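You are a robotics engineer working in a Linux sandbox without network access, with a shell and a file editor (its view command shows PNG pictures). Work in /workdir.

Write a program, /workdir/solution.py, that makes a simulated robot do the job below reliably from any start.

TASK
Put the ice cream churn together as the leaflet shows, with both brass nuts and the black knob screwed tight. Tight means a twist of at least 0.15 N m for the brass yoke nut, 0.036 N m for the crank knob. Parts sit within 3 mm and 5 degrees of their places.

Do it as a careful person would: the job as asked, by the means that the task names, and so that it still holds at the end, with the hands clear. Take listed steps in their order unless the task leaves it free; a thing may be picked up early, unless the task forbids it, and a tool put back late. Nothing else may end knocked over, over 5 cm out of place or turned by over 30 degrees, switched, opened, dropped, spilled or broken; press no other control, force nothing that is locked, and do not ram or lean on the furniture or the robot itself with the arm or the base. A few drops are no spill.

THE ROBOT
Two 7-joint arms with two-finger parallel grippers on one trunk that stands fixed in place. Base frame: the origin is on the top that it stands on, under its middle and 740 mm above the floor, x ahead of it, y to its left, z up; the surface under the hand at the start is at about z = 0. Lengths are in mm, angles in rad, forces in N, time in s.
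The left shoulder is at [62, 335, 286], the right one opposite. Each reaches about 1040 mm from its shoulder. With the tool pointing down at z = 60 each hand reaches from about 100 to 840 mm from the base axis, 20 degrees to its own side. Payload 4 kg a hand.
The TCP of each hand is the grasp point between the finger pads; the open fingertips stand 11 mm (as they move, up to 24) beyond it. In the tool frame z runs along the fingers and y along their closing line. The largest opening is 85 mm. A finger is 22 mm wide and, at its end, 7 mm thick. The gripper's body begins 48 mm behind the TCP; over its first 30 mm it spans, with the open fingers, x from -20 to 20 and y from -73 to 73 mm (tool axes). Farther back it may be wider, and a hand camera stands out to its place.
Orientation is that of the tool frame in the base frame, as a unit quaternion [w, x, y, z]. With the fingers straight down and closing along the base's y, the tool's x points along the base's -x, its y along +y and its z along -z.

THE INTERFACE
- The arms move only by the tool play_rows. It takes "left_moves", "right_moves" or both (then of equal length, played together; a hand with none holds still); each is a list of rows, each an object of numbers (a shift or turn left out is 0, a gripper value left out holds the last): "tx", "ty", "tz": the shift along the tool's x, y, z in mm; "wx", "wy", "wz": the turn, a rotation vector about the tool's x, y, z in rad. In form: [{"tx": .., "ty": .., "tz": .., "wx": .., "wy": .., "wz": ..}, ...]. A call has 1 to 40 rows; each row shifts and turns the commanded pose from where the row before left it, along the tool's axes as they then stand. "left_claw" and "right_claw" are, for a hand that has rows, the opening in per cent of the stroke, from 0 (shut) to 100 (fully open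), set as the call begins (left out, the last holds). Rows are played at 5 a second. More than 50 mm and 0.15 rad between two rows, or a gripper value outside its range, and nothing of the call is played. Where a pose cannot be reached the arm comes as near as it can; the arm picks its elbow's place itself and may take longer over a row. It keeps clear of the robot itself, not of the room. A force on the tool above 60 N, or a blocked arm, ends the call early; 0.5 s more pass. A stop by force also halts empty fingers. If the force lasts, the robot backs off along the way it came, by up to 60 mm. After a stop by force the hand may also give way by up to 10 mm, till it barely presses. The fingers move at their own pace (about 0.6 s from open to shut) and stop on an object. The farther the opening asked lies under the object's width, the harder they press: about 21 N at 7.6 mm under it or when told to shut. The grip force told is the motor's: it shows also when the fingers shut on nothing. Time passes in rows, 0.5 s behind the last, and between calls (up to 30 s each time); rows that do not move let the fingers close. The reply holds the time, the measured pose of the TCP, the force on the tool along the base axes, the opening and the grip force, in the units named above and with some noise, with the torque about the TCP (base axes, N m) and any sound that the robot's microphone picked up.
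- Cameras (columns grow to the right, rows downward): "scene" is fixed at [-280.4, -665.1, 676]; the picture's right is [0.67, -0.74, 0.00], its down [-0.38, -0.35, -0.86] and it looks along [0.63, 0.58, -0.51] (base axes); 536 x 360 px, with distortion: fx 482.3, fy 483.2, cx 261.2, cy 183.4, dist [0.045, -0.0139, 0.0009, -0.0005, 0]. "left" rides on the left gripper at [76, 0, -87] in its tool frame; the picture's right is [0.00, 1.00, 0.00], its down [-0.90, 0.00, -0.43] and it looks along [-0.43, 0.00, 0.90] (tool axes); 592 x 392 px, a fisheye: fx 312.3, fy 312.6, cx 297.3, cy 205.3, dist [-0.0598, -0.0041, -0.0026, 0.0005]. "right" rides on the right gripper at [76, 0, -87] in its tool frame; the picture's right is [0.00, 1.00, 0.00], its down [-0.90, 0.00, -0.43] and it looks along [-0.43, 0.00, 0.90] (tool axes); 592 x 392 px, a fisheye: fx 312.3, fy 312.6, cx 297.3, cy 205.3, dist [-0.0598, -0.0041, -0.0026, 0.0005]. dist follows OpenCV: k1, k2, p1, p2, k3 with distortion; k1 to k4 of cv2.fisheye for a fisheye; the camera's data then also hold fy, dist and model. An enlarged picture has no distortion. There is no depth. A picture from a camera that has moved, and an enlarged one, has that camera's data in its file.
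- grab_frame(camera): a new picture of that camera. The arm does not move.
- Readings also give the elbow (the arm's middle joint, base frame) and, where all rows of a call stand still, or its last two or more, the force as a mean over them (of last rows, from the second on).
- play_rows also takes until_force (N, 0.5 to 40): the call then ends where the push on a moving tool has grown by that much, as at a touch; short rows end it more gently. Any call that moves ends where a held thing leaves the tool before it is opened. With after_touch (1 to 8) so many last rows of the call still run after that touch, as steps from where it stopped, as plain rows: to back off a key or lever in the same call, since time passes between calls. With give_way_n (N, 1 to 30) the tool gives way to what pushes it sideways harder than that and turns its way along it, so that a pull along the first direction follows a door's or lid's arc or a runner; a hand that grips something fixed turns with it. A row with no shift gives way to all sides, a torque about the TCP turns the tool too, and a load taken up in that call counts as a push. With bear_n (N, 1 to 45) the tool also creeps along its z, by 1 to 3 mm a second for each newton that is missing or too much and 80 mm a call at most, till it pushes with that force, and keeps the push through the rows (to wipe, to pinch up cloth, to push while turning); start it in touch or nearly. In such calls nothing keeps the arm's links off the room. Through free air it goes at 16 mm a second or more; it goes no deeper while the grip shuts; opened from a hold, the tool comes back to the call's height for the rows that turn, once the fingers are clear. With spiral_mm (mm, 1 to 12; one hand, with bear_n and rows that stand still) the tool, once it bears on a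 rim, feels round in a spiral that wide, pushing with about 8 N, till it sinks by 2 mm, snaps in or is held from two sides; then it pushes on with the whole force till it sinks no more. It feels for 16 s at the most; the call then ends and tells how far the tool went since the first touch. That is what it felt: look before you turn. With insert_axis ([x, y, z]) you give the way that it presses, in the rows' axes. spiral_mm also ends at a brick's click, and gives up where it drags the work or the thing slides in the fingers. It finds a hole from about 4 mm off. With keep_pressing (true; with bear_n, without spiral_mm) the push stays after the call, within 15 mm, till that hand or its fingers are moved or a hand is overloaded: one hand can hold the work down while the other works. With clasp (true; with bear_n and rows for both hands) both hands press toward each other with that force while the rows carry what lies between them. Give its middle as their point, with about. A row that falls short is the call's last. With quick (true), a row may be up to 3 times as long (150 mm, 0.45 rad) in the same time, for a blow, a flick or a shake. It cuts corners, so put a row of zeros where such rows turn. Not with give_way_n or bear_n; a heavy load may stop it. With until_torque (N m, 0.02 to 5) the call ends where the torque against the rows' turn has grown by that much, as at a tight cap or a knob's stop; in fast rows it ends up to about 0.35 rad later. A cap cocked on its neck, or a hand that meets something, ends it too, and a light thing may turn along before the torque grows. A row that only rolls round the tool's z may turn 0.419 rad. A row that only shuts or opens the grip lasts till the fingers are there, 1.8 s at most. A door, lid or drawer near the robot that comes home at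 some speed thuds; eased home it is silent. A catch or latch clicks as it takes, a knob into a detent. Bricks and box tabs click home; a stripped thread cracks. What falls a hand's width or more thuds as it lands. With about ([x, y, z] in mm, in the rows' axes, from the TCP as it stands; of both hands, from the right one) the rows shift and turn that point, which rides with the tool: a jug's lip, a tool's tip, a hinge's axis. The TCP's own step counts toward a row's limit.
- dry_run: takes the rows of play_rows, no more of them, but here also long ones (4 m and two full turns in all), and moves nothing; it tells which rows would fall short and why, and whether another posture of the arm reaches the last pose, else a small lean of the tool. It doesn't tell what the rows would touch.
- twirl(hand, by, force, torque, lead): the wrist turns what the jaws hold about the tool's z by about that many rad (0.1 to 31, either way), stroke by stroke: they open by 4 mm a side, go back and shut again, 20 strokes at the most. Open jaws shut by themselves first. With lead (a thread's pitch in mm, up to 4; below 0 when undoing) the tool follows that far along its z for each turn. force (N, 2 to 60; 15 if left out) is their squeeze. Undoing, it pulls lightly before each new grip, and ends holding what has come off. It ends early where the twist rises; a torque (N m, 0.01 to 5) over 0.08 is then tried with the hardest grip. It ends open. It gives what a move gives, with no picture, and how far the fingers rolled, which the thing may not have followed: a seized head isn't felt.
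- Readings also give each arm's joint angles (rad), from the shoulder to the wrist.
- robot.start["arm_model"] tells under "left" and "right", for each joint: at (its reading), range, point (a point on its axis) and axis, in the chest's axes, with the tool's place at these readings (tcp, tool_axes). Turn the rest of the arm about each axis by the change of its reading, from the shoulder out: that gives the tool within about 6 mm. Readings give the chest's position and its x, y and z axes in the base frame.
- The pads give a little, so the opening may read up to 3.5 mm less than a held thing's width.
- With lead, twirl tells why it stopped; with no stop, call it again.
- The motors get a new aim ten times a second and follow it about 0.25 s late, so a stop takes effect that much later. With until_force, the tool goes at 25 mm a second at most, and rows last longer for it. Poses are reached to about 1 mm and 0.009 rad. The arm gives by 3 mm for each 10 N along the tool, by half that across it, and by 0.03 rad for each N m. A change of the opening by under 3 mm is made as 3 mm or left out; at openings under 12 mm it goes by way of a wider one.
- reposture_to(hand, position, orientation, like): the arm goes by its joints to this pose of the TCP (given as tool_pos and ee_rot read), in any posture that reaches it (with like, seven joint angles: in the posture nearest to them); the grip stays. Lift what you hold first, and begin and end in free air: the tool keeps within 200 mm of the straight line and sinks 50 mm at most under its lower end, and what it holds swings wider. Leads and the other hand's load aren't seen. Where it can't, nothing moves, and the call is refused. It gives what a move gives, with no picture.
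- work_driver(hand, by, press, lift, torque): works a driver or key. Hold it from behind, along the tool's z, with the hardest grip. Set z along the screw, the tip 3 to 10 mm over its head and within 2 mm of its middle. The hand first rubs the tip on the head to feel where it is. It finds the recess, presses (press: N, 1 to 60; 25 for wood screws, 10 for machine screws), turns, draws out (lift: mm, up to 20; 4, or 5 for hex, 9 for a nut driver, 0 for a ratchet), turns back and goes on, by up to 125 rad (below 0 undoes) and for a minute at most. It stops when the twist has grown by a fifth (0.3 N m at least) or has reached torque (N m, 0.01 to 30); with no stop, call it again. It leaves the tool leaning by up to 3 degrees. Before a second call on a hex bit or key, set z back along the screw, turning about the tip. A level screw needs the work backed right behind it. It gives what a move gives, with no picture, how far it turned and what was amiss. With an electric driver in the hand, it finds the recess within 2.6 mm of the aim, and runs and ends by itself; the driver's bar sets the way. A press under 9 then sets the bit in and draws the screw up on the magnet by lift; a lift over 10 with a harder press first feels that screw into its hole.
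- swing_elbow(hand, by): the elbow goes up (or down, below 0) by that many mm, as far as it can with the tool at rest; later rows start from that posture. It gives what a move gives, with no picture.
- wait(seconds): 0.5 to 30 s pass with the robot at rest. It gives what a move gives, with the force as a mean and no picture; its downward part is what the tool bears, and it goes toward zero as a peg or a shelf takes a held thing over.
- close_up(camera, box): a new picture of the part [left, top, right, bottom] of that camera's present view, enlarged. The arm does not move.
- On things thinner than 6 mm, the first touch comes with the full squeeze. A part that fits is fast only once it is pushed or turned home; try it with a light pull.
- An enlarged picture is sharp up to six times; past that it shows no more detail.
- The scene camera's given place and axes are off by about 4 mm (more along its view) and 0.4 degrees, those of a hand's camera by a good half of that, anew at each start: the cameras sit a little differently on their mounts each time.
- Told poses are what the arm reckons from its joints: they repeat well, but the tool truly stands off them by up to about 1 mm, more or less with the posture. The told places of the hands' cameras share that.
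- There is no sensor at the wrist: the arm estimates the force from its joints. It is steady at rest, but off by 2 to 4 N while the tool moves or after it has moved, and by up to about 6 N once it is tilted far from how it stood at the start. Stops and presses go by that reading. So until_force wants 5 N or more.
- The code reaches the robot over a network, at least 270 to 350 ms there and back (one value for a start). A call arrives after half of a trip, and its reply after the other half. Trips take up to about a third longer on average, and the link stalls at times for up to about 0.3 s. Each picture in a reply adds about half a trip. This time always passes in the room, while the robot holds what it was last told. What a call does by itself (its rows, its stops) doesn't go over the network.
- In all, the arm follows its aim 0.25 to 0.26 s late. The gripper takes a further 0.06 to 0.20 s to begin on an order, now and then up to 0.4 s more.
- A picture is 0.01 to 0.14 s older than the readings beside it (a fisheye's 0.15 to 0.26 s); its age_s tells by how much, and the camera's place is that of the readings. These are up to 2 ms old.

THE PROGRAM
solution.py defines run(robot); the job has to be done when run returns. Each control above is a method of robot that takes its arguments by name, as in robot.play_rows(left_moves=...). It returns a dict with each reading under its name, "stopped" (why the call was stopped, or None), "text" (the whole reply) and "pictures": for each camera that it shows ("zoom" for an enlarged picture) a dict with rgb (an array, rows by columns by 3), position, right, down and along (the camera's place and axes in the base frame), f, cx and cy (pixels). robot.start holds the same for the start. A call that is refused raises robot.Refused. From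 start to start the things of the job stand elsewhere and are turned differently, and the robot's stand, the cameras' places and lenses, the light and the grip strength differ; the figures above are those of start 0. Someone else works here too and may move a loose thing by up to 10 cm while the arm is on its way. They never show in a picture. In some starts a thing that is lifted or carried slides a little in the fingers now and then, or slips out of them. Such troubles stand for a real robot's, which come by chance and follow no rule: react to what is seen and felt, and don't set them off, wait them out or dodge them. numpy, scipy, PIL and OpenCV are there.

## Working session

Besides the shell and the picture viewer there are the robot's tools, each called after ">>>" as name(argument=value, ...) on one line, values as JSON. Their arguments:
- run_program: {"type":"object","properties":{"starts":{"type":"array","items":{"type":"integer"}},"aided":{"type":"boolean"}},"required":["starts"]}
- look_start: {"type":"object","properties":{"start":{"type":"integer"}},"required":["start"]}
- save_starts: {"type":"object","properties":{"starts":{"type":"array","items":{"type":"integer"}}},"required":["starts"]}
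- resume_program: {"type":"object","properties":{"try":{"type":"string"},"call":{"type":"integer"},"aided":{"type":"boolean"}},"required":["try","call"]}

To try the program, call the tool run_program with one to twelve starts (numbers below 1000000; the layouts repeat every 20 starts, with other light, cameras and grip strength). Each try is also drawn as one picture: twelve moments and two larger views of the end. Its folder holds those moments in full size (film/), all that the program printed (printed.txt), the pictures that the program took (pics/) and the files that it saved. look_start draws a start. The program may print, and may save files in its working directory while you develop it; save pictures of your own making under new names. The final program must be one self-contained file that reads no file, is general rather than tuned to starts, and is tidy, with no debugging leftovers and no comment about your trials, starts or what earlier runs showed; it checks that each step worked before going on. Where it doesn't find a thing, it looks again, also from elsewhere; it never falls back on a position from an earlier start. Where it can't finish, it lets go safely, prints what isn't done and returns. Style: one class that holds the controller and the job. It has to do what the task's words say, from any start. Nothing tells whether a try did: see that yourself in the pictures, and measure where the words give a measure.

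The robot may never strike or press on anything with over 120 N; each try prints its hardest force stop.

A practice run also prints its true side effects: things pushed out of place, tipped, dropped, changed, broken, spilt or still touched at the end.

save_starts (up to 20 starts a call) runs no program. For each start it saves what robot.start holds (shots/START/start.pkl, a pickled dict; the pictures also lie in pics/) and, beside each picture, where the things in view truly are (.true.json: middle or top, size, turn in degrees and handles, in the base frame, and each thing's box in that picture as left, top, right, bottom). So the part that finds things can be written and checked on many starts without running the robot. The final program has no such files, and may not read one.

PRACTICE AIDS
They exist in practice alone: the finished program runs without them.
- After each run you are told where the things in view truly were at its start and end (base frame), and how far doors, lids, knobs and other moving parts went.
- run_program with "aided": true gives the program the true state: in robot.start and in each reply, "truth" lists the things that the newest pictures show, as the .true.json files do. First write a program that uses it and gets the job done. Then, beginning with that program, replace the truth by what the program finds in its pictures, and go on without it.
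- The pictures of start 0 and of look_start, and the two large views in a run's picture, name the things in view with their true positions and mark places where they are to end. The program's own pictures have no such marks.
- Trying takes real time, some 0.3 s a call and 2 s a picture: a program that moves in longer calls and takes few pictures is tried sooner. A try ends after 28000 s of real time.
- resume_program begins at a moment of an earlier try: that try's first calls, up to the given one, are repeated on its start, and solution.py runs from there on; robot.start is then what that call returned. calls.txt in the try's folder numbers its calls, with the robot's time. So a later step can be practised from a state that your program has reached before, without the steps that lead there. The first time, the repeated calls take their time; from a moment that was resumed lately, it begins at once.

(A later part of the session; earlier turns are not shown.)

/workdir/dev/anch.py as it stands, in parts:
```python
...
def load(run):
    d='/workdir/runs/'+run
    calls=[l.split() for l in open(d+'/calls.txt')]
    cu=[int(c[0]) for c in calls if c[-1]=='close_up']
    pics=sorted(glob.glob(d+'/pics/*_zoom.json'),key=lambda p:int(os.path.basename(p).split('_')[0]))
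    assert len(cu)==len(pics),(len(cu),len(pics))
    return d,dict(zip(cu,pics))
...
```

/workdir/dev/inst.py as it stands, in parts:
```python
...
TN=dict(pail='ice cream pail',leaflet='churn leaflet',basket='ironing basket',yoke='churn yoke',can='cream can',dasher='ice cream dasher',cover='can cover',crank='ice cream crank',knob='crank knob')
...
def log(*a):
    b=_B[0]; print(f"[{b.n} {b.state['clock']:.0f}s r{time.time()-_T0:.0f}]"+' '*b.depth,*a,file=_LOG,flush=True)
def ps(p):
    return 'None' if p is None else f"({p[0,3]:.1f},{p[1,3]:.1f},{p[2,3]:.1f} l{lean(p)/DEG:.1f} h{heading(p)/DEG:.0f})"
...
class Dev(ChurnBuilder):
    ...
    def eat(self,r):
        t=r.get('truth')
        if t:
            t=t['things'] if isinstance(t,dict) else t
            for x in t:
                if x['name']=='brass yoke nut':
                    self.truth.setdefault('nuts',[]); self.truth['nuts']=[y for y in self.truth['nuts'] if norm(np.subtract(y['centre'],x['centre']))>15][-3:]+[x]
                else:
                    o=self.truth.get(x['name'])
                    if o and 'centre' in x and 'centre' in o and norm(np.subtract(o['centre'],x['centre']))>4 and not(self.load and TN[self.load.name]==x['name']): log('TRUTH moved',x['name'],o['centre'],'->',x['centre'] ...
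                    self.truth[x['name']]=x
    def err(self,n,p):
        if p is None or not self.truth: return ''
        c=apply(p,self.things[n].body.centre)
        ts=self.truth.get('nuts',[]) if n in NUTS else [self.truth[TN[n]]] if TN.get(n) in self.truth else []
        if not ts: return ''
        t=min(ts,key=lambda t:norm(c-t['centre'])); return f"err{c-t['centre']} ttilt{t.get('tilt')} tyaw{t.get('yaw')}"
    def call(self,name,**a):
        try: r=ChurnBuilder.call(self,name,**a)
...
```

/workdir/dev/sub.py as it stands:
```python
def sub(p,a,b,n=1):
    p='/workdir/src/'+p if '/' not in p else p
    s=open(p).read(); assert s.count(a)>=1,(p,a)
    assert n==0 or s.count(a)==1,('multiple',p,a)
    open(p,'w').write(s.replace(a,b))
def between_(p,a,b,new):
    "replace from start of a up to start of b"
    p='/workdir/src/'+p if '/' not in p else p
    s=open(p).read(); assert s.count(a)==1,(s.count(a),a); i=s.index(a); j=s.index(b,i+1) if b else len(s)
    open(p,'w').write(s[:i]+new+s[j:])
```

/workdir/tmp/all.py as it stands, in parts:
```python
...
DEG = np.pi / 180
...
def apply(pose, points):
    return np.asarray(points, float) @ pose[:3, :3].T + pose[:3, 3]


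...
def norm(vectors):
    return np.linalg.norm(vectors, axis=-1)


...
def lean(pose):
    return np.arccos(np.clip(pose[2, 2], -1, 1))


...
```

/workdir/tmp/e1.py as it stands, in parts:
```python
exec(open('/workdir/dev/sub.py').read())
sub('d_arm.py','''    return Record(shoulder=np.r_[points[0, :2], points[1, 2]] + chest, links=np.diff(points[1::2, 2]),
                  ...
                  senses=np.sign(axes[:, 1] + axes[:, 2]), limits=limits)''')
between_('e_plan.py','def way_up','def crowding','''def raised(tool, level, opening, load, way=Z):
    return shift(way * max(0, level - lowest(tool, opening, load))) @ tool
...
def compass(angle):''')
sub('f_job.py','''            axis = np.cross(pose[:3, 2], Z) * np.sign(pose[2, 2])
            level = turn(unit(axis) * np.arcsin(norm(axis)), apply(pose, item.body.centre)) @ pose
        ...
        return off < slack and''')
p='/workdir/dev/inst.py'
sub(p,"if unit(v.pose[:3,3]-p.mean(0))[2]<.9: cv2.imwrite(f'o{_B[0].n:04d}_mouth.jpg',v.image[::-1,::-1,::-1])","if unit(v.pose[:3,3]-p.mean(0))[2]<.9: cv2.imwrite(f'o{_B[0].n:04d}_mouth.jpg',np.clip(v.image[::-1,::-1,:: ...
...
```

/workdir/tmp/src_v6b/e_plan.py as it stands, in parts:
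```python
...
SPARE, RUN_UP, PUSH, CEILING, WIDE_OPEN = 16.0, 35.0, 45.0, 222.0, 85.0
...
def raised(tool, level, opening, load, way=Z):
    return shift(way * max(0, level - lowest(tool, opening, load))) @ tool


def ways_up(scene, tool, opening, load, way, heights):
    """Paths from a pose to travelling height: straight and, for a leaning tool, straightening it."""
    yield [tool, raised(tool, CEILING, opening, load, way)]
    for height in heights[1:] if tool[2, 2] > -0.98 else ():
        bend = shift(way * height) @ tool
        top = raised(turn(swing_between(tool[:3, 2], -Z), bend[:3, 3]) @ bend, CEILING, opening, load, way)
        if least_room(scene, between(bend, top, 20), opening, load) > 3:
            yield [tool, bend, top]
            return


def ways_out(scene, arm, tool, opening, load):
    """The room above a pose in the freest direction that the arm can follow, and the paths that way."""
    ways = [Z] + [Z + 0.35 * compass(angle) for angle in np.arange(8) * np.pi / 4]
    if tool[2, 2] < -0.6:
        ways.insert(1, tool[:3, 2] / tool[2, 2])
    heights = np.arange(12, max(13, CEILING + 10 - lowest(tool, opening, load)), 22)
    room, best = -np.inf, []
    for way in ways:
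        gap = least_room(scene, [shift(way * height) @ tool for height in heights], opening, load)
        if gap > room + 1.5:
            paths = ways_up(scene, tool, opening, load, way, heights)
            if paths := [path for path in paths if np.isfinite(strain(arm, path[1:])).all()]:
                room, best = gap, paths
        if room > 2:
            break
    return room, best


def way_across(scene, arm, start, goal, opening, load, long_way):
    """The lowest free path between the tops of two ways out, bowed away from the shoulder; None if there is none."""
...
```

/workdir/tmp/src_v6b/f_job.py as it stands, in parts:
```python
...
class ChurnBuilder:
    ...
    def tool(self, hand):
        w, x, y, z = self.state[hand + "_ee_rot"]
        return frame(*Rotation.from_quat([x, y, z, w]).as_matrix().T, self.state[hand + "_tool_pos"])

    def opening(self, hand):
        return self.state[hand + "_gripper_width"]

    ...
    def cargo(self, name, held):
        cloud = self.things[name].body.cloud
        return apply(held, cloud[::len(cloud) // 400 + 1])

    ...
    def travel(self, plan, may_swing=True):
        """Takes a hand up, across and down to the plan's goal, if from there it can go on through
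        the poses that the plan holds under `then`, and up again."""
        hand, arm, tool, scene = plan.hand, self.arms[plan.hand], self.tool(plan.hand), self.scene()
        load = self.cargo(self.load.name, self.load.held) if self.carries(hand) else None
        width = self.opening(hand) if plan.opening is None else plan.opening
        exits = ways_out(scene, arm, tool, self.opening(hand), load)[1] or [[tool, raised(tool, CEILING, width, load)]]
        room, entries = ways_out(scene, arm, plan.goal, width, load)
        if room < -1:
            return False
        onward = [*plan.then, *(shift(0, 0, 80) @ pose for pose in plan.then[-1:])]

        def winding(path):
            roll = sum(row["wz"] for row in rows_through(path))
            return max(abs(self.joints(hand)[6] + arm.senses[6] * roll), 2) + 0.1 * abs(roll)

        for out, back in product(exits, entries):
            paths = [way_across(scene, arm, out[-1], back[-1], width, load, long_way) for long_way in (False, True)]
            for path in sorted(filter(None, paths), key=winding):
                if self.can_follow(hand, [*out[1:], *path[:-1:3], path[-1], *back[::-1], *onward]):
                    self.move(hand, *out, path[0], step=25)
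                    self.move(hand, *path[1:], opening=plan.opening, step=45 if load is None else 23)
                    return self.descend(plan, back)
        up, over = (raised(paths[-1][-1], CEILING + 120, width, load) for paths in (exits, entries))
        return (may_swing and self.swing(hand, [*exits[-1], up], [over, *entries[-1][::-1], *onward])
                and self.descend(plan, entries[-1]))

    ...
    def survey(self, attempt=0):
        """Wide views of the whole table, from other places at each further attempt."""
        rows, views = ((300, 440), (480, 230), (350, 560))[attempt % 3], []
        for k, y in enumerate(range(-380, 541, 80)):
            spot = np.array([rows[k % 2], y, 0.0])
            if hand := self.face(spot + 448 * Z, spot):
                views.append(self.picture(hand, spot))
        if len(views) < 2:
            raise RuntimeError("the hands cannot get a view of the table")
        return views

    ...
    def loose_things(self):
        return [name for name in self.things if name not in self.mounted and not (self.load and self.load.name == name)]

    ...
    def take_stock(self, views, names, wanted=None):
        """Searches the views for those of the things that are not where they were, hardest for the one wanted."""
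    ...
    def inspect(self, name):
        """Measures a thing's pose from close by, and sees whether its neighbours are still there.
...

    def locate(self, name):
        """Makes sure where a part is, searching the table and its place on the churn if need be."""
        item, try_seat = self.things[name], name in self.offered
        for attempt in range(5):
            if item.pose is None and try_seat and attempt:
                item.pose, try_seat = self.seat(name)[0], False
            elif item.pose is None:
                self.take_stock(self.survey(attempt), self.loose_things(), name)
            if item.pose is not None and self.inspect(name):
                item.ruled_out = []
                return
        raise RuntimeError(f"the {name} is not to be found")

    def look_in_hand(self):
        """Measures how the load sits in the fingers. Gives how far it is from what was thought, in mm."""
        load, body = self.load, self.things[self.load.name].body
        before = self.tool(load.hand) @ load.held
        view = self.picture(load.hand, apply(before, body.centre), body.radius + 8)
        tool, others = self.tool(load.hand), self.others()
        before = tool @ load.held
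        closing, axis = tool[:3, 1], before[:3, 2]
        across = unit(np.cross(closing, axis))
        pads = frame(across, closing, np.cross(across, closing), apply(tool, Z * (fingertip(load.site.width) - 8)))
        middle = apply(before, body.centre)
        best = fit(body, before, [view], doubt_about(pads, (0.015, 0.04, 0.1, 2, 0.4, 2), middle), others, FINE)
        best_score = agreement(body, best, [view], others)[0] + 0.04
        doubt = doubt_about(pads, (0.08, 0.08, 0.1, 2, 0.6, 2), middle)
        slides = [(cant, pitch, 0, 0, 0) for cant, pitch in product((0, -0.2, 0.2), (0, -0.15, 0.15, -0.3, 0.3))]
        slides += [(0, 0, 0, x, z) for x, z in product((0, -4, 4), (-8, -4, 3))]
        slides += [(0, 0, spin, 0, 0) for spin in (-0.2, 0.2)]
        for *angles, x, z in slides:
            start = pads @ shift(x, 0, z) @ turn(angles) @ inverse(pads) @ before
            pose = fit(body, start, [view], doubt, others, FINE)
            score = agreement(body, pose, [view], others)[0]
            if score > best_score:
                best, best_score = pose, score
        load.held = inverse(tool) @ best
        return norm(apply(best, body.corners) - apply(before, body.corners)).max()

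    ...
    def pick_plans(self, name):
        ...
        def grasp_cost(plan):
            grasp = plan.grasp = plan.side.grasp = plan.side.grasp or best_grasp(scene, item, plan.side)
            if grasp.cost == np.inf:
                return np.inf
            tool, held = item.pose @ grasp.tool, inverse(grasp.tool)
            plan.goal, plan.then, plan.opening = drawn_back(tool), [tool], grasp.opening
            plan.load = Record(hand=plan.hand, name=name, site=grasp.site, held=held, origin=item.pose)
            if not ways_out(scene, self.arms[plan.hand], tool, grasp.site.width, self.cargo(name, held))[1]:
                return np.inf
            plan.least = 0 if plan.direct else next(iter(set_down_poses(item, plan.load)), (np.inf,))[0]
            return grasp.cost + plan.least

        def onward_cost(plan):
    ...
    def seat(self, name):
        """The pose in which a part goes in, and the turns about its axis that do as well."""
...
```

```bash
cd /workdir && for s in 54 48 64; do echo == $s; grep -E "DROP|DIRECT|RESULT|PRINT|push_clear|TRUTH moved|!!" runs/046_start$s/log.txt | cut -c1-150; done
```

```text
== 54
[145 262s r295] DIRECT after 0
[148 267s r298] DROP dasher (265.4,301.5,384.8 l162.5 h-97)
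[149 269s r298] TRUTH moved ice cream dasher [275.0, 285.0, 328.0] -> [273.0, 164.0, 19.0] tilt 90
[243 438s r475] DIRECT after 0
[243 438s r475] RESULT dasher ok
[254 465s r493]   TRUTH moved ice cream dasher [332.0, 192.0, 85.0] -> [335.0, 189.0, 84.0] tilt 17
[255 466s r494]   TRUTH moved ice cream dasher [335.0, 189.0, 84.0] -> [319.0, 170.0, 83.0] tilt 0
[256 466s r494]  TRUTH moved ice cream dasher [319.0, 170.0, 83.0] -> [322.0, 173.0, 83.0] tilt 2
[290 540s r526] DIRECT after 0
[293 546s r529] DROP knob (166.0,14.4,275.7 l148.8 h38)
[294 548s r530] TRUTH moved crank knob [158.0, 10.0, 258.0] -> [172.0, 59.0, 15.0] tilt 180
[400 746s r652]  TRUTH moved crank knob [182.0, -116.0, 22.0] -> [178.0, -118.0, 21.0] tilt 76
[429 796s r679] DIRECT after 1
[429 796s r679] RESULT knob ok
[475 897s r730] DIRECT after 0
[478 902s r732] DROP first nut (260.0,34.7,267.5 l148.6 h-40)
[569 1050s r819] DIRECT after 0
[569 1050s r819] RESULT first nut ok
[613 1141s r861] DIRECT after 0
[616 1146s r863] DROP crank (239.7,17.3,267.5 l151.7 h-1)
[617 1147s r864] TRUTH moved ice cream crank [268.0, 20.0, 264.0] -> [398.0, 115.0, 9.0] tilt 153
[618 1147s r864]   TRUTH moved ice cream crank [398.0, 115.0, 9.0] -> [373.0, 117.0, 13.0] tilt 81
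[719 1335s r1051]  TRUTH moved ice cream crank [540.0, -318.0, 23.0] -> [528.0, -318.0, 21.0] tilt 0
[770 1435s r1097] DIRECT after 1
[770 1435s r1097] RESULT crank ok
[813 1513s r1133] DIRECT after 0
[816 1521s r1136] DROP crank (237.8,29.4,269.1 l153.2 h-88)
[817 1523s r1137] TRUTH moved ice cream crank [239.0, 58.0, 276.0] -> [373.0, 123.0, 25.0] tilt 8
[818 1523s r1137]   TRUTH moved ice cream crank [373.0, 123.0, 25.0] -> [371.0, 127.0, 21.0] tilt 0
[907 1679s r1313] DIRECT after 0
[907 1679s r1313] RESULT crank ok
[959 1788s r1368] DIRECT after 0
[962 1792s r1370] DROP second nut (181.3,313.5,269.2 l166.8 h10)
[1061 1959s r1474] DIRECT after 0
[1061 1959s r1474] RESULT second nut ok
== 48
[140 248s r306] DIRECT after 0
[143 253s r309] DROP crank (246.3,-65.3,267.1 l167.6 h-103)
[144 254s r309] TRUTH moved ice cream crank [252.0, -38.0, 258.0] -> [109.0, -94.0, 25.0] tilt 77
[145 254s r310]   TRUTH moved ice cream crank [109.0, -94.0, 25.0] -> [77.0, -72.0, 12.0] tilt 86
[278 495s r536] DIRECT after 1
[278 495s r536] RESULT crank ok
[321 570s r573] DIRECT after 0
[324 575s r576] DROP crank (542.7,-309.7,268.7 l162.6 h-117)
[325 577s r577] TRUTH moved ice cream crank [531.0, -335.0, 261.0] -> [576.0, -236.0, 12.0] tilt 85
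[459 818s r770] DIRECT after 1
[459 818s r770] RESULT crank ok
[502 889s r805] DIRECT after 0
[505 894s r808] DROP dasher (277.0,193.0,385.8 l162.8 h-86)
[506 896s r809] TRUTH moved ice cream dasher [285.0, 176.0, 328.0] -> [281.0, 33.0, 19.0] tilt 90
[604 1075s r970] DIRECT after 0
[604 1075s r970] RESULT dasher ok
[647 1161s r1024] DIRECT after 0
[650 1167s r1026] DROP knob (198.3,-102.3,275.1 l152.2 h-131)
[651 1168s r1027] TRUTH moved crank knob [198.0, -110.0, 257.0] -> [318.0, -240.0, 32.0] tilt 37
[652 1168s r1027]   TRUTH moved crank knob [318.0, -240.0, 32.0] -> [300.0, -243.0, 21.0] tilt 78
[653 1172s r1028]   TRUTH moved crank knob [300.0, -243.0, 21.0] -> [305.0, -243.0, 21.0] tilt 75
[736 1292s r1093] push_clear knob
[741 1313s r1100]  TRUTH moved crank knob [305.0, -243.0, 21.0] -> [293.0, -264.0, 22.0] tilt 100
[742 1314s r1101] PRINT Setback: no hand could get at the knob.
[876 1571s r1249] DIRECT after 2
[876 1571s r1249] RESULT knob ok
[919 1661s r1301] DIRECT after 0
[922 1666s r1304] DROP first nut (176.4,-102.5,268.5 l149.1 h-1)
[1102 1988s r1487]  !! pick the first nut is no longer where it was
[1102 1988s r1487] PRINT Setback: the first nut is no longer where it was.
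[1148 2078s r1541] DIRECT after 0
[1148 2078s r1541] RESULT first nut ok
[1195 2178s r1592] DIRECT after 0
[1198 2182s r1594] DROP second nut (231.8,219.7,266.2 l161.4 h-34)
[1396 2556s r1814] DIRECT after 2
[1396 2556s r1814] RESULT second nut ok
== 64
[147 276s r315] DIRECT after 0
[150 282s r318] DROP second nut (225.2,255.9,267.9 l161.3 h-24)
[245 440s r418] DIRECT after 0
[245 440s r418] RESULT second nut ok
[291 533s r462] DIRECT after 0
[294 537s r465] DROP crank (357.2,-52.6,267.1 l150.9 h3)
[295 539s r466] TRUTH moved ice cream crank [387.0, -53.0, 273.0] -> [374.0, -118.0, 21.0] tilt 85
[432 786s r652] DIRECT after 1
[432 786s r652] RESULT crank ok
[475 858s r689] DIRECT after 0
[478 863s r691] DROP dasher (320.3,230.8,384.7 l165.8 h-93)
[479 864s r692] TRUTH moved ice cream dasher [319.0, 245.0, 326.0] -> [215.0, 205.0, 19.0] tilt 98
[619 1124s r902] DIRECT after 1
[619 1124s r902] RESULT dasher ok
[662 1208s r950] DIRECT after 0
[665 1212s r952] DROP knob (308.2,-48.6,276.0 l154.5 h-83)
[666 1214s r953] TRUTH moved crank knob [300.0, -51.0, 257.0] -> [433.0, 30.0, 12.0] tilt 77
[757 1354s r1038] DIRECT after 0
[757 1354s r1038] RESULT knob ok
[763 1366s r1043]   !! set_down the knob slipped out of the fingers
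[763 1366s r1043] PRINT Setback: the knob slipped out of the fingers.
[795 1421s r1065] DIRECT after 0
[798 1427s r1067] DROP crank (404.4,-27.4,268.0 l164.7 h-31)
[799 1428s r1068] TRUTH moved ice cream crank [380.0, -12.0, 269.0] -> [461.0, 31.0, 10.0] tilt 137
[880 1564s r1233] push_clear crank
[885 1586s r1245]  TRUTH moved ice cream crank [461.0, 31.0, 10.0] -> [460.0, 76.0, 10.0] tilt 135
[886 1588s r1246] PRINT Setback: no hand could get at the crank.
[926 1670s r1288]  TRUTH moved ice cream crank [543.0, -145.0, 15.0] -> [534.0, -150.0, 12.0] tilt 85
[982 1782s r1345]  !! set_down the crank slipped out of the fingers
[982 1782s r1345] PRINT Setback: the crank slipped out of the fingers.
[1120 2026s r1558] DIRECT after 1
[1120 2026s r1558] RESULT crank ok
[1160 2101s r1598]  !! pick the first nut is no longer where it was
[1160 2101s r1598] PRINT Setback: the first nut is no longer where it was.
[1210 2198s r1657] DIRECT after 0
[1213 2203s r1663] DROP first nut (241.3,-101.6,268.6 l152.7 h27)
[1349 2441s r1782] DIRECT after 1
[1349 2441s r1782] RESULT first nut ok
```

```bash
cd /workdir && for s in 046_start50 046_start54 046_start48 046_start64 046_start55 046_start62 042_start40 042_start42 042_start45 042_start44 042_start49; do echo == $s; grep -E "DROP|let_go|slipped out.*\.$|SOUND" runs/$s/log.txt | sed 's/^\[[^]]*\] *//; s/ F .*//; s/SOUND .*/THUD/; s/DROP \([a-z ]*\) (.*/DROP \1/; s/let_go //; s/([-0-9.]*,[-0-9.]*,/(/; s/ h[-0-9]*)/)/' | tr '\n' ';' | cut -c1-900; echo; done
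```

```text
== 046_start50
DROP first nut;THUD;first nut (17.1 l105.0);first nut (11.6 l76.0);first nut (6.9 l16.0);first nut (0.9 l0.3);DROP second nut;THUD;second nut (0.3 l0.2);dasher (7.8 l0.3);DROP dasher;THUD;dasher (10.6 l0.3);dasher (-0.3 l0.1);DROP crank;THUD;crank (23.7 l104.9);crank (20.9 l75.9);crank (6.9 l24.0);crank (-0.0 l0.1);DROP crank;THUD;

== 046_start54
DROP dasher;THUD;dasher (-1.3 l0.3);DROP knob;THUD;knob (23.1 l90.2);knob (9.5 l0.1);DROP first nut;THUD;first nut (0.7 l0.4);DROP crank;THUD;crank (5.4 l24.0);crank (1.2 l0.3);DROP crank;THUD;crank (10.3 l0.1);DROP second nut;THUD;second nut (9.8 l0.2);

== 046_start48
DROP crank;THUD;crank (0.7 l0.4);crank (0.3 l0.3);DROP crank;THUD;crank (-0.3 l0.1);crank (0.6 l0.3);DROP dasher;THUD;dasher (0.9 l0.3);DROP knob;THUD;knob (19.0 l76.1);knob (9.8 l0.1);knob (0.4 l0.2);DROP first nut;THUD;first nut (26.1 l105.0);first nut (14.9 l0.0);first nut (0.4 l0.1);DROP second nut;THUD;second nut (19.0 l75.9);second nut (16.2 l8.2);second nut (9.7 l0.3);

== 046_start64
DROP second nut;THUD;second nut (0.2 l0.1);DROP crank;THUD;crank (-0.4 l0.1);crank (1.4 l0.2);DROP dasher;THUD;dasher (1.1 l0.3);dasher (1.1 l0.2);DROP knob;THUD;THUD;PRINT Setback: the knob slipped out of the fingers.;DROP crank;THUD;crank (15.2 l105.1);PRINT Setback: the crank slipped out of the fingers.;crank (0.8 l0.1);crank (0.7 l0.1);DROP first nut;THUD;first nut (24.8 l105.0);first nut (11.8 l0.2);

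== 046_start55
DROP dasher;THUD;dasher (0.5 l0.3);DROP second nut;THUD;

== 046_start62
DROP second nut;THUD;DROP first nut;THUD;PRINT Setback: the first nut slipped out of the fingers.;DROP crank;crank (0.2 l0.3);crank (0.7 l0.1);DROP knob;THUD;knob (10.9 l76.1);knob (2.2 l11.8);

== 042_start40
DROP can;THUD;can (109.3 l176.3);can (109.3 l176.7);can (109.6 l176.2);can (108.9 l176.6);PRINT Setback: the can slipped out of the fingers.;can (54.6 l105.5);can (0.6 l0.1);DROP cover;THUD;cover (8.8 l0.1);

== 042_start42
DROP can;THUD;dasher (-0.6 l0.3);can (38.2 l89.6);can (1.1 l0.3);can (0.9 l0.1);

== 042_start45
DROP cover;THUD;cover (0.4 l0.1);

== 042_start44
THUD;THUD;PRINT Setback: the crank slipped out of the fingers.;

== 042_start49
```

```bash
cd /workdir && grep -A22 "^\[967 " runs/046_start64/log.txt | cut -c1-200; echo; grep -B8 -A12 "slipped out" runs/035_start16/log.txt | head -40 | cut -c1-200; echo; grep -B14 -A3 "set_down the knob slipped" runs/046_start64/log.txt | cut -c1-200
```

```text
[967 1742s r1328]  measure -> crank (505.2,-131.2,11.7 l84.1 h-71) 0.69 err[-0.1 -0.4  0.2] ttilt85 tyaw-71.0
[967 1742s r1328] pick crank
[971 1759s r1334]  reach right (564.3,-170.5,60.1 l155.9 h19) pitch 60 direct False open 36 w 20 [ 0.4  1.1  0.2  0.9 -0.2  1.6  0.1]
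[976 1765s r1337] pick -> False w 20.5 ag 0.77
[976 1765s r1337] set_down
[981 1780s r1344]  stopped play_rows stopped in row 4 (right hand): the held thing left the tool; the commanded pose is now the measured one {'until_force': 12}
[982 1782s r1345]  !! set_down the crank slipped out of the fingers
[982 1782s r1345] PRINT Setback: the crank slipped out of the fingers.
[982 1782s r1345] clear_hands
[986 1789s r1348] locate crank
[986 1789s r1348]  survey 0
[1049 1861s r1379]  take_stock crank
[1049 1861s r1400]   search crank (565.7,-175.3,12.9 l86.0 h177) 0.84 err[0.2 0.2 0.1] ttilt85 tyaw177.0 11s
[1049 1861s r1482]   TUMBLE crank (565.7,-175.3,12.9 l86.0 h177) 0.85 err[0.2 0.2 0.1] ttilt85 tyaw177.0 49s
[1052 1895s r1490]  reposture left [ 2.1 -0.5  2.1  1.1  0.4  1.7 -0.4] like [-0.5  0.4  0.   1.1  0.   1.7 -0.1]
[1053 1903s r1493]  reposture -> True [-0.5  0.4  0.   1.1 -0.   1.7 -0.1]
[1071 1928s r1506]  measure -> crank (565.2,-175.9,12.7 l84.6 h177) 0.73 err[-0.4 -0.1  0.1] ttilt85 tyaw177.0
[1071 1928s r1506] pick crank
[1075 1943s r1512]  reach right (505.6,-230.0,53.8 l140.4 h-94) pitch 45 direct False open 36 w 20 [-0.5  0.9 -0.4  1.9 -0.6  0.7 -0.9]
[1080 1949s r1515] pick -> False w 20.5 ag 0.72
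[1080 1949s r1515] set_down
[1085 1966s r1526]  reach right (404.3,-358.0,61.8 l135.0 h-125) [ 0.3  0.9 -0.   1.7  0.5  1.3 -2.8]
[1087 1967s r1530]  look_in_hand -> change 1.2 score 0.72 first 0.71 (443.6,-398.2,25.5 l1.3 h150) err[ 0.  -0.3  0.5] ttilt1 tyaw150.0 w 20.5
[1089 1972s r1532]  stopped play_rows stopped in row 1 (right hand): the force on the tool changed by as much as was asked; the commanded pose now lies on the row's line, as far along as the tool go {

[786 1548s r1017] locate crank
[804 1578s r1032]  measure -> crank (437.7,-58.6,12.3 l84.4 h170) 0.75 err[-0.5 -0.1  0. ] ttilt85 tyaw170.0
[804 1578s r1032] in_place -> crank False (-104.9,-175.7,12.3 l84.4 h85)
[804 1578s r1032] pick crank
[808 1591s r1036]  reach right (383.9,-42.0,61.0 l159.4 h-100) pitch -105 direct False open 36 w 20 [ 0.3  0.6 -0.4  2.1 -0.4  0.2 -1.9]
[813 1598s r1039] pick -> False w 20.8 ag 0.68
[813 1598s r1039] set_down
[818 1614s r1047]  stopped play_rows stopped in row 5 (right hand): the held thing left the tool; the commanded pose is now the measured one {'until_force': 12}
[819 1615s r1048]  !! set_down the crank slipped out of the fingers
[819 1615s r1048] PRINT Setback: the crank slipped out of the fingers.
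[819 1615s r1048] locate crank
[819 1615s r1048]  survey
[883 1692s r1097]   search crank (509.6,-338.1,12.3 l85.2 h-171) 0.92 err[-0.8 -0.9 -0. ] ttilt85 tyaw-171.0
[883 1692s r1097]  take_stock -> gone ['crank']
[904 1735s r1115]  measure -> crank (509.7,-337.9,13.1 l84.7 h-171) 0.68 err[-0.7 -0.6  0.3] ttilt85 tyaw-171.0
[904 1735s r1115] in_place -> crank False (-375.2,-274.1,13.1 l84.7 h105)
[904 1735s r1115] pick crank
[908 1752s r1121]  reach right (446.4,-298.8,59.4 l155.3 h100) pitch 60 direct False open 36 w 20 [ 0.4  0.7 -0.1  2.   0.7  0.7  0.7]
[913 1758s r1124] pick -> False w 20.4 ag 0.77
[913 1758s r1124] set_down
[918 1775s r1134]  reach right (432.9,-336.7,60.7 l120.0 h96) [-0.7  1.  -0.1  1.7 -0.7  1.3  2.8]
[920 1776s r1136]  look_in_hand -> change 2.1 score 0.70 first 0.68 (486.8,-318.9,26.8 l0.5 h-179) err[ 0.2 -1.4  0.5] ttilt1 tyaw-179.0 w 20.4

[729 1289s r989]  take_stock knob
[729 1289s r990]   follow_pail True (255.7,94.8,0.0 l0.0 h166) -> (257.1,94.6,0.0 l0.0 h167) 0.71 err[-0.9 -0.4 -0. ] ttilt0 tyaw166.0 3 t1.1
[729 1289s r1012]   search knob (440.8,41.6,10.1 l80.9 h-102) 0.86 err[-0.3 -0.2  0.4] ttilt77 tyaw-38.0 3s
[747 1328s r1030]  measure -> knob (439.3,41.9,9.1 l77.9 h-102) 0.66 err[-2.   0.3  0.1] ttilt77 tyaw-38.0
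[747 1328s r1030] pick knob
[752 1348s r1035]  reach left (406.4,-4.0,48.8 l132.1 h54) pitch -30 direct True open 42 w 25.6 [ 1.7  1.3  1.   1.4 -0.2  1.1 -1.8]
[757 1354s r1038] pick -> True w 25.5 ag 0.71
[757 1354s r1038] DIRECT after 0
[757 1354s r1038] RESULT knob ok
[757 1354s r1038] STEP 13 clear_hands ()
[757 1354s r1038] clear_hands
[757 1354s r1038]  set_down
[762 1365s r1043]   stopped play_rows stopped in row 1 (left hand): the held thing left the tool; the commanded pose is now the measured one {'until_force': 12}
[762 1365s r1043]   SOUND ['heard: thud']
[763 1366s r1043]   !! set_down the knob slipped out of the fingers
[763 1366s r1043] PRINT Setback: the knob slipped out of the fingers.
[763 1366s r1043] clear_hands
[767 1372s r1045]  reposture left [ 0.1  0.5  1.   1.1 -0.4  1.7  0.3] like [-0.5  0.4  0.   1.1  0.   1.7 -0.1]
```

```bash
cd /workdir && cat > tmp/ed.py <<'EOF'
exec(open('/workdir/dev/sub.py').read())
between_('f_job.py','    def locate(self, name):','    def look_in_hand(','''    def locate(self, name):
        """Makes sure where a part is, searching its place on the churn and the table if need be."""
        item = self.things[name]
        for attempt in range(5):
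            if attempt == 2 and name in self.offered:
                item.pose = self.seat(name)[0]
            elif attempt:
                self.take_stock(self.survey(attempt - 1), self.loose_things(), name)
            for _ in range(2):
                if item.pose is not None and self.inspect(name):
                    item.ruled_out = []
                    return
            item.pose = None
        raise RuntimeError(f"the {name} is not to be found")

''')
sub('f_job.py','''        rows, views = ((300, 440), (480, 230), (350, 560))[attempt % 3], []
''','''        rows, views = ((300, 440), (480, 230), (350, 560), (560, 200))[attempt], []
''')
sub('e_plan.py','''    """The room above a pose in the freest direction that the arm can follow, and the paths that way."""
''','''    """The room above a pose in the freest direction that the arm can follow, and the paths that way.
    If there is no such direction, the room is -inf and the paths go straight up."""
''')
sub('e_plan.py','''    return room, best


def way_across''','''    return room, best or list(ways_up(scene, tool, opening, load, Z, heights))


def way_across''')
sub('e_plan.py','''    for height in heights[1:] if tool[2, 2] > -0.98 else ():
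''','''    for height in heights if tool[2, 2] > -0.98 else ():
''')
sub('f_job.py','''        exits = ways_out(scene, arm, tool, self.opening(hand), load)[1] or [[tool, raised(tool, CEILING, width, load)]]
''','''        exits = ways_out(scene, arm, tool, self.opening(hand), load)[1]
''')
sub('f_job.py','''            if not ways_out(scene, self.arms[plan.hand], tool, grasp.site.width, self.cargo(name, held))[1]:
''','''            if ways_out(scene, self.arms[plan.hand], tool, grasp.site.width, self.cargo(name, held))[0] < -20:
''')
s=open('dev/inst.py').read()
s=s.replace("""                    self.truth[x['name']]=x
""","""                    self.truth[x['name']]=x
                    if self.load and TN[self.load.name]==x['name'] and self.load.name not in ('crank','dasher','yoke'):
                        d=norm(apply(self.tool(self.load.hand)@self.load.held,self.things[self.load.name].body.centre)-x['centre'])
                        if d>4: log('LOAD off %.0f'%d,x['centre'],x.get('tilt'))
                    elif self.load and TN[self.load.name]==x['name']:
                        p=self.tool(self.load.hand)@self.load.held
                        if abs(lean(p)/DEG-(x.get('tilt') or 0))>8: log('LOAD tilt',ps(p),x['centre'],x.get('tilt'))
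""")
open('dev/inst.py','w').write(s)
EOF
python3 tmp/ed.py; grep -n "def ways_out" -A22 src/e_plan.py
```

```text
62:def ways_out(scene, arm, tool, opening, load):
63-    """The room above a pose in the freest direction that the arm can follow, and the paths that way.
64-    If there is no such direction, the room is -inf and the paths go straight up."""
65-    ways = [Z] + [Z + 0.35 * compass(angle) for angle in np.arange(8) * np.pi / 4]
66-    if tool[2, 2] < -0.6:
67-        ways.insert(1, tool[:3, 2] / tool[2, 2])
68-    heights = np.arange(12, max(13, CEILING + 10 - lowest(tool, opening, load)), 22)
69-    room, best = -np.inf, []
70-    for way in ways:
71-        gap = least_room(scene, [shift(way * height) @ tool for height in heights], opening, load)
72-        if gap > room + 1.5:
73-            paths = ways_up(scene, tool, opening, load, way, heights)
74-            if paths := [path for path in paths if np.isfinite(strain(arm, path[1:])).all()]:
75-                room, best = gap, paths
76-        if room > 2:
77-            break
78-    return room, best or list(ways_up(scene, tool, opening, load, Z, heights))
79-
80-
81-def way_across(scene, arm, start, goal, opening, load, long_way):
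82-    """The lowest free path between the tops of two ways out, bowed away from the shoulder; None if there is none."""
83-    for level in CEILING + np.arange(0, 200, 25):
84-        up, down = (raised(pose, level, opening, load) for pose in (start, goal))
```

```bash
cd /workdir && cat > tmp/ed.py <<'EOF'
exec(open('/workdir/dev/sub.py').read())
sub('f_job.py','''            if ways_out(scene, self.arms[plan.hand], tool, grasp.site.width, self.cargo(name, held))[0] < -20:
                return np.inf
''','''            room = ways_out(scene, self.arms[plan.hand], tool, grasp.site.width, self.cargo(name, held))[0]
''')
sub('f_job.py','''            return grasp.cost + plan.least
''','''            return grasp.cost + plan.least + max(0, -3 - room)
''')
EOF
python3 tmp/ed.py; dev/build.sh dev/inst.py; (SHOW=1 timeout 280 python3 dev/chain.py crank 10 > tmp/c1.txt 2>&1 & SHOW=1 timeout 280 python3 dev/chain.py can 10 > tmp/c2.txt 2>&1; wait); cat tmp/c1.txt tmp/c2.txt; rm -rf tmp/src_v6c; cp -r src tmp/src_v6c
```

```text
2187 solution.py
4 7 2 [434,-16 t154] 21.9r w20 p-135 el52 >t105 d-0 el60 [469,-293 t86] 10.1r w20 p45 el49 >t0 d-0 el45 [433,-348 t0] 3.2r w24 p0 el90 7s
crank {1: 7, 0: 2, 2: 1}
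3 7 2 [435,330 t180] 20.3l w58 p135 el45 >t90 d0 el45 [166,120 t90] 11.7r w58 p60 el60 >t0 d-0 el30 [180,-148 t0] 1.9l w58 p0 el90 22s
can {0: 3, 1: 6, 2: 1}
```

>>> run_program(starts=[60,63,66,76,77,72], aided=true)

```text
start 60: the program ran to its end; ended at 2473 s after 1174 calls; force stops 0; side effects: none; picture: runs/047_start60/film.png
truly, at the start (base frame, mm): ice cream pail middle [293.0, -42.0, 72.0], turned 21.0 degrees; cream can middle [333.0, 259.0, 63.0], turned 179.0 degrees; ice cream dasher middle [355.0, 164.0, 92.0], turned -110.0 degrees; can cover middle [249.0, 254.0, 21.0], turned -36.0 degrees; churn yoke middle [396.0, -363.0, 23.0], turned 142.0 degrees; ice cream crank middle [446.0, -227.0, 12.0], turned -88.0 degrees; brass yoke nut middle [252.0, 160.0, 18.0], turned 9.0 degrees; brass yoke nut middle [250.0, -184.0, 18.0], turned 35.0 degrees; crank knob middle [237.0, -264.0, 24.0], turned -94.0 degrees; churn leaflet middle [565.0, -40.0, 133.0], turned -90.0 degrees; left churn board middle [311.0, 204.0, 5.0], turned -91.0 degrees; right churn board middle [297.0, -279.0, 5.0], turned -94.0 degrees; small yellow t-shirt middle [433.0, 430.0, 38.0], its own corners (two of the hem, then the upper outer ends) [[433.0, 418.0, 27.0], [447.0, 436.0, 5.0], [374.0, 452.0, 5.0], [515.0, 470.0, 7.0]], the middle of its top edge [440.0, 491.0, 5.0], 18% lying open; ironing basket middle [430.0, 437.0, 23.0], turned 0.0 degrees
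truly, at the end (base frame, mm): ice cream pail middle [293.0, -42.0, 72.0], turned 21.0 degrees; cream can middle [292.0, -42.0, 68.0], turned -164.0 degrees; ice cream dasher middle [293.0, -41.0, 102.0], turned -167.0 degrees; can cover middle [293.0, -41.0, 128.0], turned -31.0 degrees; churn yoke middle [294.0, -41.0, 142.0], turned -159.0 degrees; ice cream crank middle [303.0, -66.0, 180.0], turned -69.0 degrees; brass yoke nut middle [375.0, -10.0, 138.0], turned 32.0 degrees; brass yoke nut middle [211.0, -73.0, 138.0], turned -77.0 degrees; crank knob middle [294.0, -41.0, 186.0], turned -18.0 degrees; small yellow t-shirt middle [433.0, 430.0, 38.0], its own corners (two of the hem, then the upper outer ends) [[433.0, 418.0, 27.0], [447.0, 436.0, 5.0], [374.0, 452.0, 5.0], [515.0, 470.0, 7.0]], the middle of its top edge [440.0, 491.0, 5.0], 18% lying open; ironing basket middle [430.0, 437.0, 23.0], turned 0.0 degrees
Setback: the can slipped out of the fingers.
The churn is put together.
calls 1174 clock 2472.9 real 1743

start 63: the program ran to its end; ended at 2535 s after 1169 calls; force stops 0; side effects: none; picture: runs/047_start63/film.png
truly, at the start (base frame, mm): ice cream pail middle [322.0, 132.0, 72.0], turned 12.0 degrees; cream can middle [536.0, 450.0, 29.0], turned 96.0 degrees; ice cream dasher middle [396.0, 314.0, 92.0], turned -124.0 degrees; can cover middle [250.0, 402.0, 21.0], turned -130.0 degrees; churn yoke middle [345.0, -176.0, 27.0], turned 2.0 degrees; ice cream crank middle [402.0, -15.0, 30.0], turned 9.0 degrees; brass yoke nut middle [268.0, 256.0, 18.0], turned -139.0 degrees; brass yoke nut middle [291.0, -47.0, 18.0], turned -111.0 degrees; crank knob middle [280.0, -108.0, 24.0], turned -88.0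 degrees; right churn board middle [340.0, -116.0, 5.0], turned -88.0 degrees; churn leaflet middle [599.0, 134.0, 133.0], turned -89.0 degrees; small yellow t-shirt middle [483.0, 579.0, 38.0], its own corners (two of the hem, then the upper outer ends) [[483.0, 568.0, 27.0], [497.0, 586.0, 5.0], [424.0, 602.0, 5.0], [565.0, 620.0, 7.0]], the middle of its top edge [490.0, 641.0, 5.0], 18% lying open; left churn board middle [355.0, 345.0, 5.0], turned -90.0 degrees; ironing basket middle [480.0, 587.0, 23.0], turned 0.0 degrees
truly, at the end (base frame, mm): ice cream pail middle [322.0, 131.0, 72.0], turned 13.0 degrees; cream can middle [321.0, 130.0, 68.0], turned -158.0 degrees; ice cream dasher middle [320.0, 131.0, 102.0], turned 6.0 degrees; can cover middle [320.0, 130.0, 128.0], turned -125.0 degrees; churn yoke middle [321.0, 130.0, 142.0], turned 14.0 degrees; ice cream crank middle [314.0, 157.0, 180.0], turned 103.0 degrees; brass yoke nut middle [407.0, 151.0, 138.0], turned 161.0 degrees; brass yoke nut middle [236.0, 111.0, 138.0], turned 149.0 degrees; crank knob middle [320.0, 131.0, 186.0], turned 169.0 degrees; small yellow t-shirt middle [483.0, 580.0, 38.0], its own corners (two of the hem, then the upper outer ends) [[483.0, 568.0, 27.0], [497.0, 586.0, 5.0], [424.0, 602.0, 5.0], [565.0, 621.0, 6.0]], the middle of its top edge [490.0, 641.0, 5.0], 18% lying open; ironing basket middle [480.0, 588.0, 23.0], turned 0.0 degrees
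Setback: the left arm stopped short: out of reach.
Setback: the can cannot be mounted in this grip.
The churn is put together.
calls 1169 clock 2534.7 real 1810

start 66: the program ran to its end; ended at 2918 s after 1333 calls; force stops 0; side effects: none; picture: runs/047_start66/film.png
truly, at the start (base frame, mm): ice cream pail middle [353.0, 65.0, 72.0], turned -177.0 degrees; cream can middle [546.0, 335.0, 28.0], turned -80.0 degrees; ice cream dasher middle [379.0, 373.0, 92.0], turned 33.0 degrees; can cover middle [261.0, 236.0, 21.0], turned -100.0 degrees; churn yoke middle [430.0, -247.0, 23.0], turned -24.0 degrees; ice cream crank middle [391.0, -136.0, 30.0], turned 0.0 degrees; brass yoke nut middle [337.0, 276.0, 18.0], turned 129.0 degrees; brass yoke nut middle [281.0, -153.0, 18.0], turned 168.0 degrees; crank knob middle [362.0, -21.0, 15.0], turned -165.0 degrees; left churn board middle [355.0, 295.0, 5.0], turned -90.0 degrees; right churn board middle [352.0, -166.0, 5.0], turned -90.0 degrees; churn leaflet middle [615.0, 60.0, 133.0], turned -90.0 degrees; small yellow t-shirt middle [483.0, 530.0, 38.0], its own corners (two of the hem, then the upper outer ends) [[483.0, 518.0, 27.0], [497.0, 536.0, 5.0], [424.0, 552.0, 5.0], [565.0, 570.0, 7.0]], the middle of its top edge [490.0, 591.0, 5.0], 18% lying open; ironing basket middle [480.0, 537.0, 23.0], turned 0.0 degrees
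truly, at the end (base frame, mm): ice cream pail middle [353.0, 65.0, 72.0], turned -178.0 degrees; cream can middle [353.0, 64.0, 68.0], turned -59.0 degrees; ice cream dasher middle [353.0, 66.0, 102.0], turned -95.0 degrees; can cover middle [353.0, 65.0, 128.0], turned -100.0 degrees; churn yoke middle [353.0, 65.0, 142.0], turned 2.0 degrees; ice cream crank middle [354.0, 38.0, 180.0], turned -88.0 degrees; brass yoke nut middle [265.0, 62.0, 138.0], turned -178.0 degrees; brass yoke nut middle [441.0, 68.0, 138.0], turned 52.0 degrees; crank knob middle [353.0, 66.0, 186.0], turned 29.0 degrees; small yellow t-shirt middle [483.0, 530.0, 38.0], its own corners (two of the hem, then the upper outer ends) [[483.0, 518.0, 27.0], [497.0, 536.0, 5.0], [424.0, 552.0, 5.0], [565.0, 570.0, 7.0]], the middle of its top edge [490.0, 591.0, 5.0], 18% lying open; ironing basket middle [480.0, 537.0, 23.0], turned 0.0 degrees
Setback: the can slipped out of the fingers.
Setback: the second nut slipped out of the fingers.
The churn is put together.
calls 1333 clock 2917.5 real 1924

start 76: the program ran to its end; ended at 2354 s after 1093 calls; force stops 0; side effects: none; picture: runs/047_start76/film.png
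truly, at the start (base frame, mm): ice cream pail middle [273.0, 63.0, 72.0], turned -95.0 degrees; cream can middle [407.0, 340.0, 63.0], turned -79.0 degrees; ice cream dasher middle [398.0, 244.0, 92.0], turned -64.0 degrees; can cover middle [265.0, 326.0, 21.0], turned -126.0 degrees; churn yoke middle [388.0, -275.0, 23.0], turned 102.0 degrees; ice cream crank middle [415.0, -33.0, 12.0], turned 170.0 degrees; brass yoke nut middle [250.0, 222.0, 18.0], turned 23.0 degrees; brass yoke nut middle [223.0, -90.0, 18.0], turned -50.0 degrees; crank knob middle [226.0, -190.0, 24.0], turned -137.0 degrees; churn leaflet middle [569.0, 45.0, 133.0], turned -91.0 degrees; left churn board middle [315.0, 303.0, 5.0], turned -82.0 degrees; right churn board middle [305.0, -175.0, 5.0], turned -90.0 degrees; small yellow t-shirt middle [433.0, 530.0, 38.0], its own corners (two of the hem, then the upper outer ends) [[433.0, 518.0, 27.0], [447.0, 536.0, 5.0], [374.0, 552.0, 5.0], [515.0, 570.0, 7.0]], the middle of its top edge [440.0, 591.0, 5.0], 18% lying open
truly, at the end (base frame, mm): ice cream pail middle [272.0, 63.0, 72.0], turned -95.0 degrees; cream can middle [272.0, 62.0, 68.0], turned -72.0 degrees; ice cream dasher middle [272.0, 64.0, 102.0], turned -13.0 degrees; can cover middle [272.0, 63.0, 128.0], turned -102.0 degrees; churn yoke middle [272.0, 63.0, 142.0], turned 85.0 degrees; ice cream crank middle [245.0, 66.0, 180.0], turned 175.0 degrees; brass yoke nut middle [280.0, 150.0, 138.0], turned 18.0 degrees; brass yoke nut middle [265.0, -25.0, 138.0], turned -102.0 degrees; crank knob middle [272.0, 64.0, 186.0], turned 54.0 degrees; small yellow t-shirt middle [433.0, 530.0, 38.0], its own corners (two of the hem, then the upper outer ends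) [[433.0, 518.0, 27.0], [447.0, 536.0, 5.0], [374.0, 552.0, 5.0], [515.0, 570.0, 7.0]], the middle of its top edge [440.0, 591.0, 5.0], 18% lying open; ironing basket middle [430.0, 537.0, 23.0], turned 0.0 degrees
Setback: the left arm stopped short: out of reach.
The churn is put together.
calls 1093 clock 2354.1 real 1660

start 77: the program ran to its end; ended at 2619 s after 1261 calls; force stops 0; side effects: none; picture: runs/047_start77/film.png
truly, at the start (base frame, mm): ice cream pail middle [305.0, 135.0, 72.0], turned 173.0 degrees; cream can middle [453.0, 415.0, 63.0], turned -55.0 degrees; ice cream dasher middle [412.0, 312.0, 92.0], turned 84.0 degrees; can cover middle [335.0, 415.0, 21.0], turned -179.0 degrees; churn yoke middle [444.0, -208.0, 23.0], turned -34.0 degrees; ice cream crank middle [469.0, -82.0, 30.0], turned -13.0 degrees; brass yoke nut middle [292.0, 352.0, 18.0], turned 85.0 degrees; brass yoke nut middle [277.0, -100.0, 18.0], turned -45.0 degrees; crank knob middle [383.0, 48.0, 13.0], turned 48.0 degrees; small yellow t-shirt middle [483.0, 579.0, 38.0], its own corners (two of the hem, then the upper outer ends) [[483.0, 568.0, 27.0], [497.0, 586.0, 5.0], [424.0, 602.0, 5.0], [565.0, 620.0, 7.0]], the middle of its top edge [490.0, 641.0, 5.0], 18% lying open; left churn board middle [355.0, 345.0, 5.0], turned -90.0 degrees; ironing basket middle [480.0, 587.0, 23.0], turned 0.0 degrees; right churn board middle [355.0, -125.0, 5.0], turned -90.0 degrees; churn leaflet middle [620.0, 106.0, 133.0], turned -91.0 degrees
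truly, at the end (base frame, mm): ice cream pail middle [304.0, 135.0, 72.0], turned 172.0 degrees; cream can middle [304.0, 135.0, 68.0], turned -75.0 degrees; ice cream dasher middle [304.0, 136.0, 102.0], turned 168.0 degrees; can cover middle [304.0, 135.0, 128.0], turned 178.0 degrees; churn yoke middle [304.0, 135.0, 142.0], turned -8.0 degrees; ice cream crank middle [308.0, 163.0, 180.0], turned 83.0 degrees; brass yoke nut middle [391.0, 123.0, 138.0], turned 37.0 degrees; brass yoke nut middle [217.0, 148.0, 138.0], turned 9.0 degrees; crank knob middle [304.0, 136.0, 186.0], turned 177.0 degrees; small yellow t-shirt middle [483.0, 579.0, 38.0], its own corners (two of the hem, then the upper outer ends) [[483.0, 568.0, 27.0], [497.0, 586.0, 5.0], [424.0, 602.0, 5.0], [565.0, 620.0, 7.0]], the middle of its top edge [490.0, 641.0, 5.0], 18% lying open; ironing basket middle [480.0, 587.0, 23.0], turned 0.0 degrees
Setback: the can slipped out of the fingers.
Setback: the dasher slipped out of the fingers.
The churn is put together.
calls 1261 clock 2618.4 real 1814

start 72: the program ran to its end; ended at 2262 s after 1081 calls; force stops 0; side effects: none; picture: runs/047_start72/film.png
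truly, at the start (base frame, mm): ice cream pail middle [193.0, 87.0, 72.0], turned -9.0 degrees; cream can middle [324.0, 314.0, 63.0], turned -136.0 degrees; ice cream dasher middle [358.0, 103.0, 19.0], turned 0.0 degrees; can cover middle [219.0, 346.0, 21.0], turned -87.0 degrees; churn yoke middle [260.0, -255.0, 27.0], turned -2.0 degrees; ice cream crank middle [348.0, -163.0, 30.0], turned 150.0 degrees; brass yoke nut middle [201.0, 254.0, 18.0], turned -177.0 degrees; brass yoke nut middle [205.0, -95.0, 18.0], turned 167.0 degrees; crank knob middle [232.0, -195.0, 24.0], turned -48.0 degrees; churn leaflet middle [515.0, 60.0, 133.0], turned -90.0 degrees; left churn board middle [266.0, 303.0, 5.0], turned -87.0 degrees; right churn board middle [261.0, -195.0, 5.0], turned -92.0 degrees; small yellow t-shirt middle [383.0, 530.0, 38.0], its own corners (two of the hem, then the upper outer ends) [[383.0, 518.0, 27.0], [397.0, 536.0, 5.0], [324.0, 552.0, 5.0], [465.0, 570.0, 7.0]], the middle of its top edge [390.0, 591.0, 5.0], 18% lying open; ironing basket middle [380.0, 537.0, 23.0], turned 0.0 degrees
truly, at the end (base frame, mm): ice cream pail middle [194.0, 87.0, 72.0], turned -9.0 degrees; cream can middle [194.0, 87.0, 68.0], turned -133.0 degrees; ice cream dasher middle [193.0, 87.0, 102.0], turned -107.0 degrees; can cover middle [193.0, 87.0, 128.0], turned -85.0 degrees; churn yoke middle [193.0, 87.0, 142.0], turned -9.0 degrees; ice cream crank middle [197.0, 114.0, 180.0], turned 81.0 degrees; brass yoke nut middle [107.0, 100.0, 138.0], turned -174.0 degrees; brass yoke nut middle [281.0, 73.0, 138.0], turned 98.0 degrees; crank knob middle [193.0, 87.0, 186.0], turned -18.0 degrees; small yellow t-shirt middle [383.0, 530.0, 38.0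], its own corners (two of the hem, then the upper outer ends) [[383.0, 518.0, 27.0], [397.0, 536.0, 5.0], [324.0, 552.0, 5.0], [465.0, 570.0, 7.0]], the middle of its top edge [390.0, 591.0, 5.0], 18% lying open; ironing basket middle [380.0, 537.0, 23.0], turned 0.0 degrees
Setback: the second nut is no longer where it was.
The churn is put together.
calls 1081 clock 2261.5 real 1625
```

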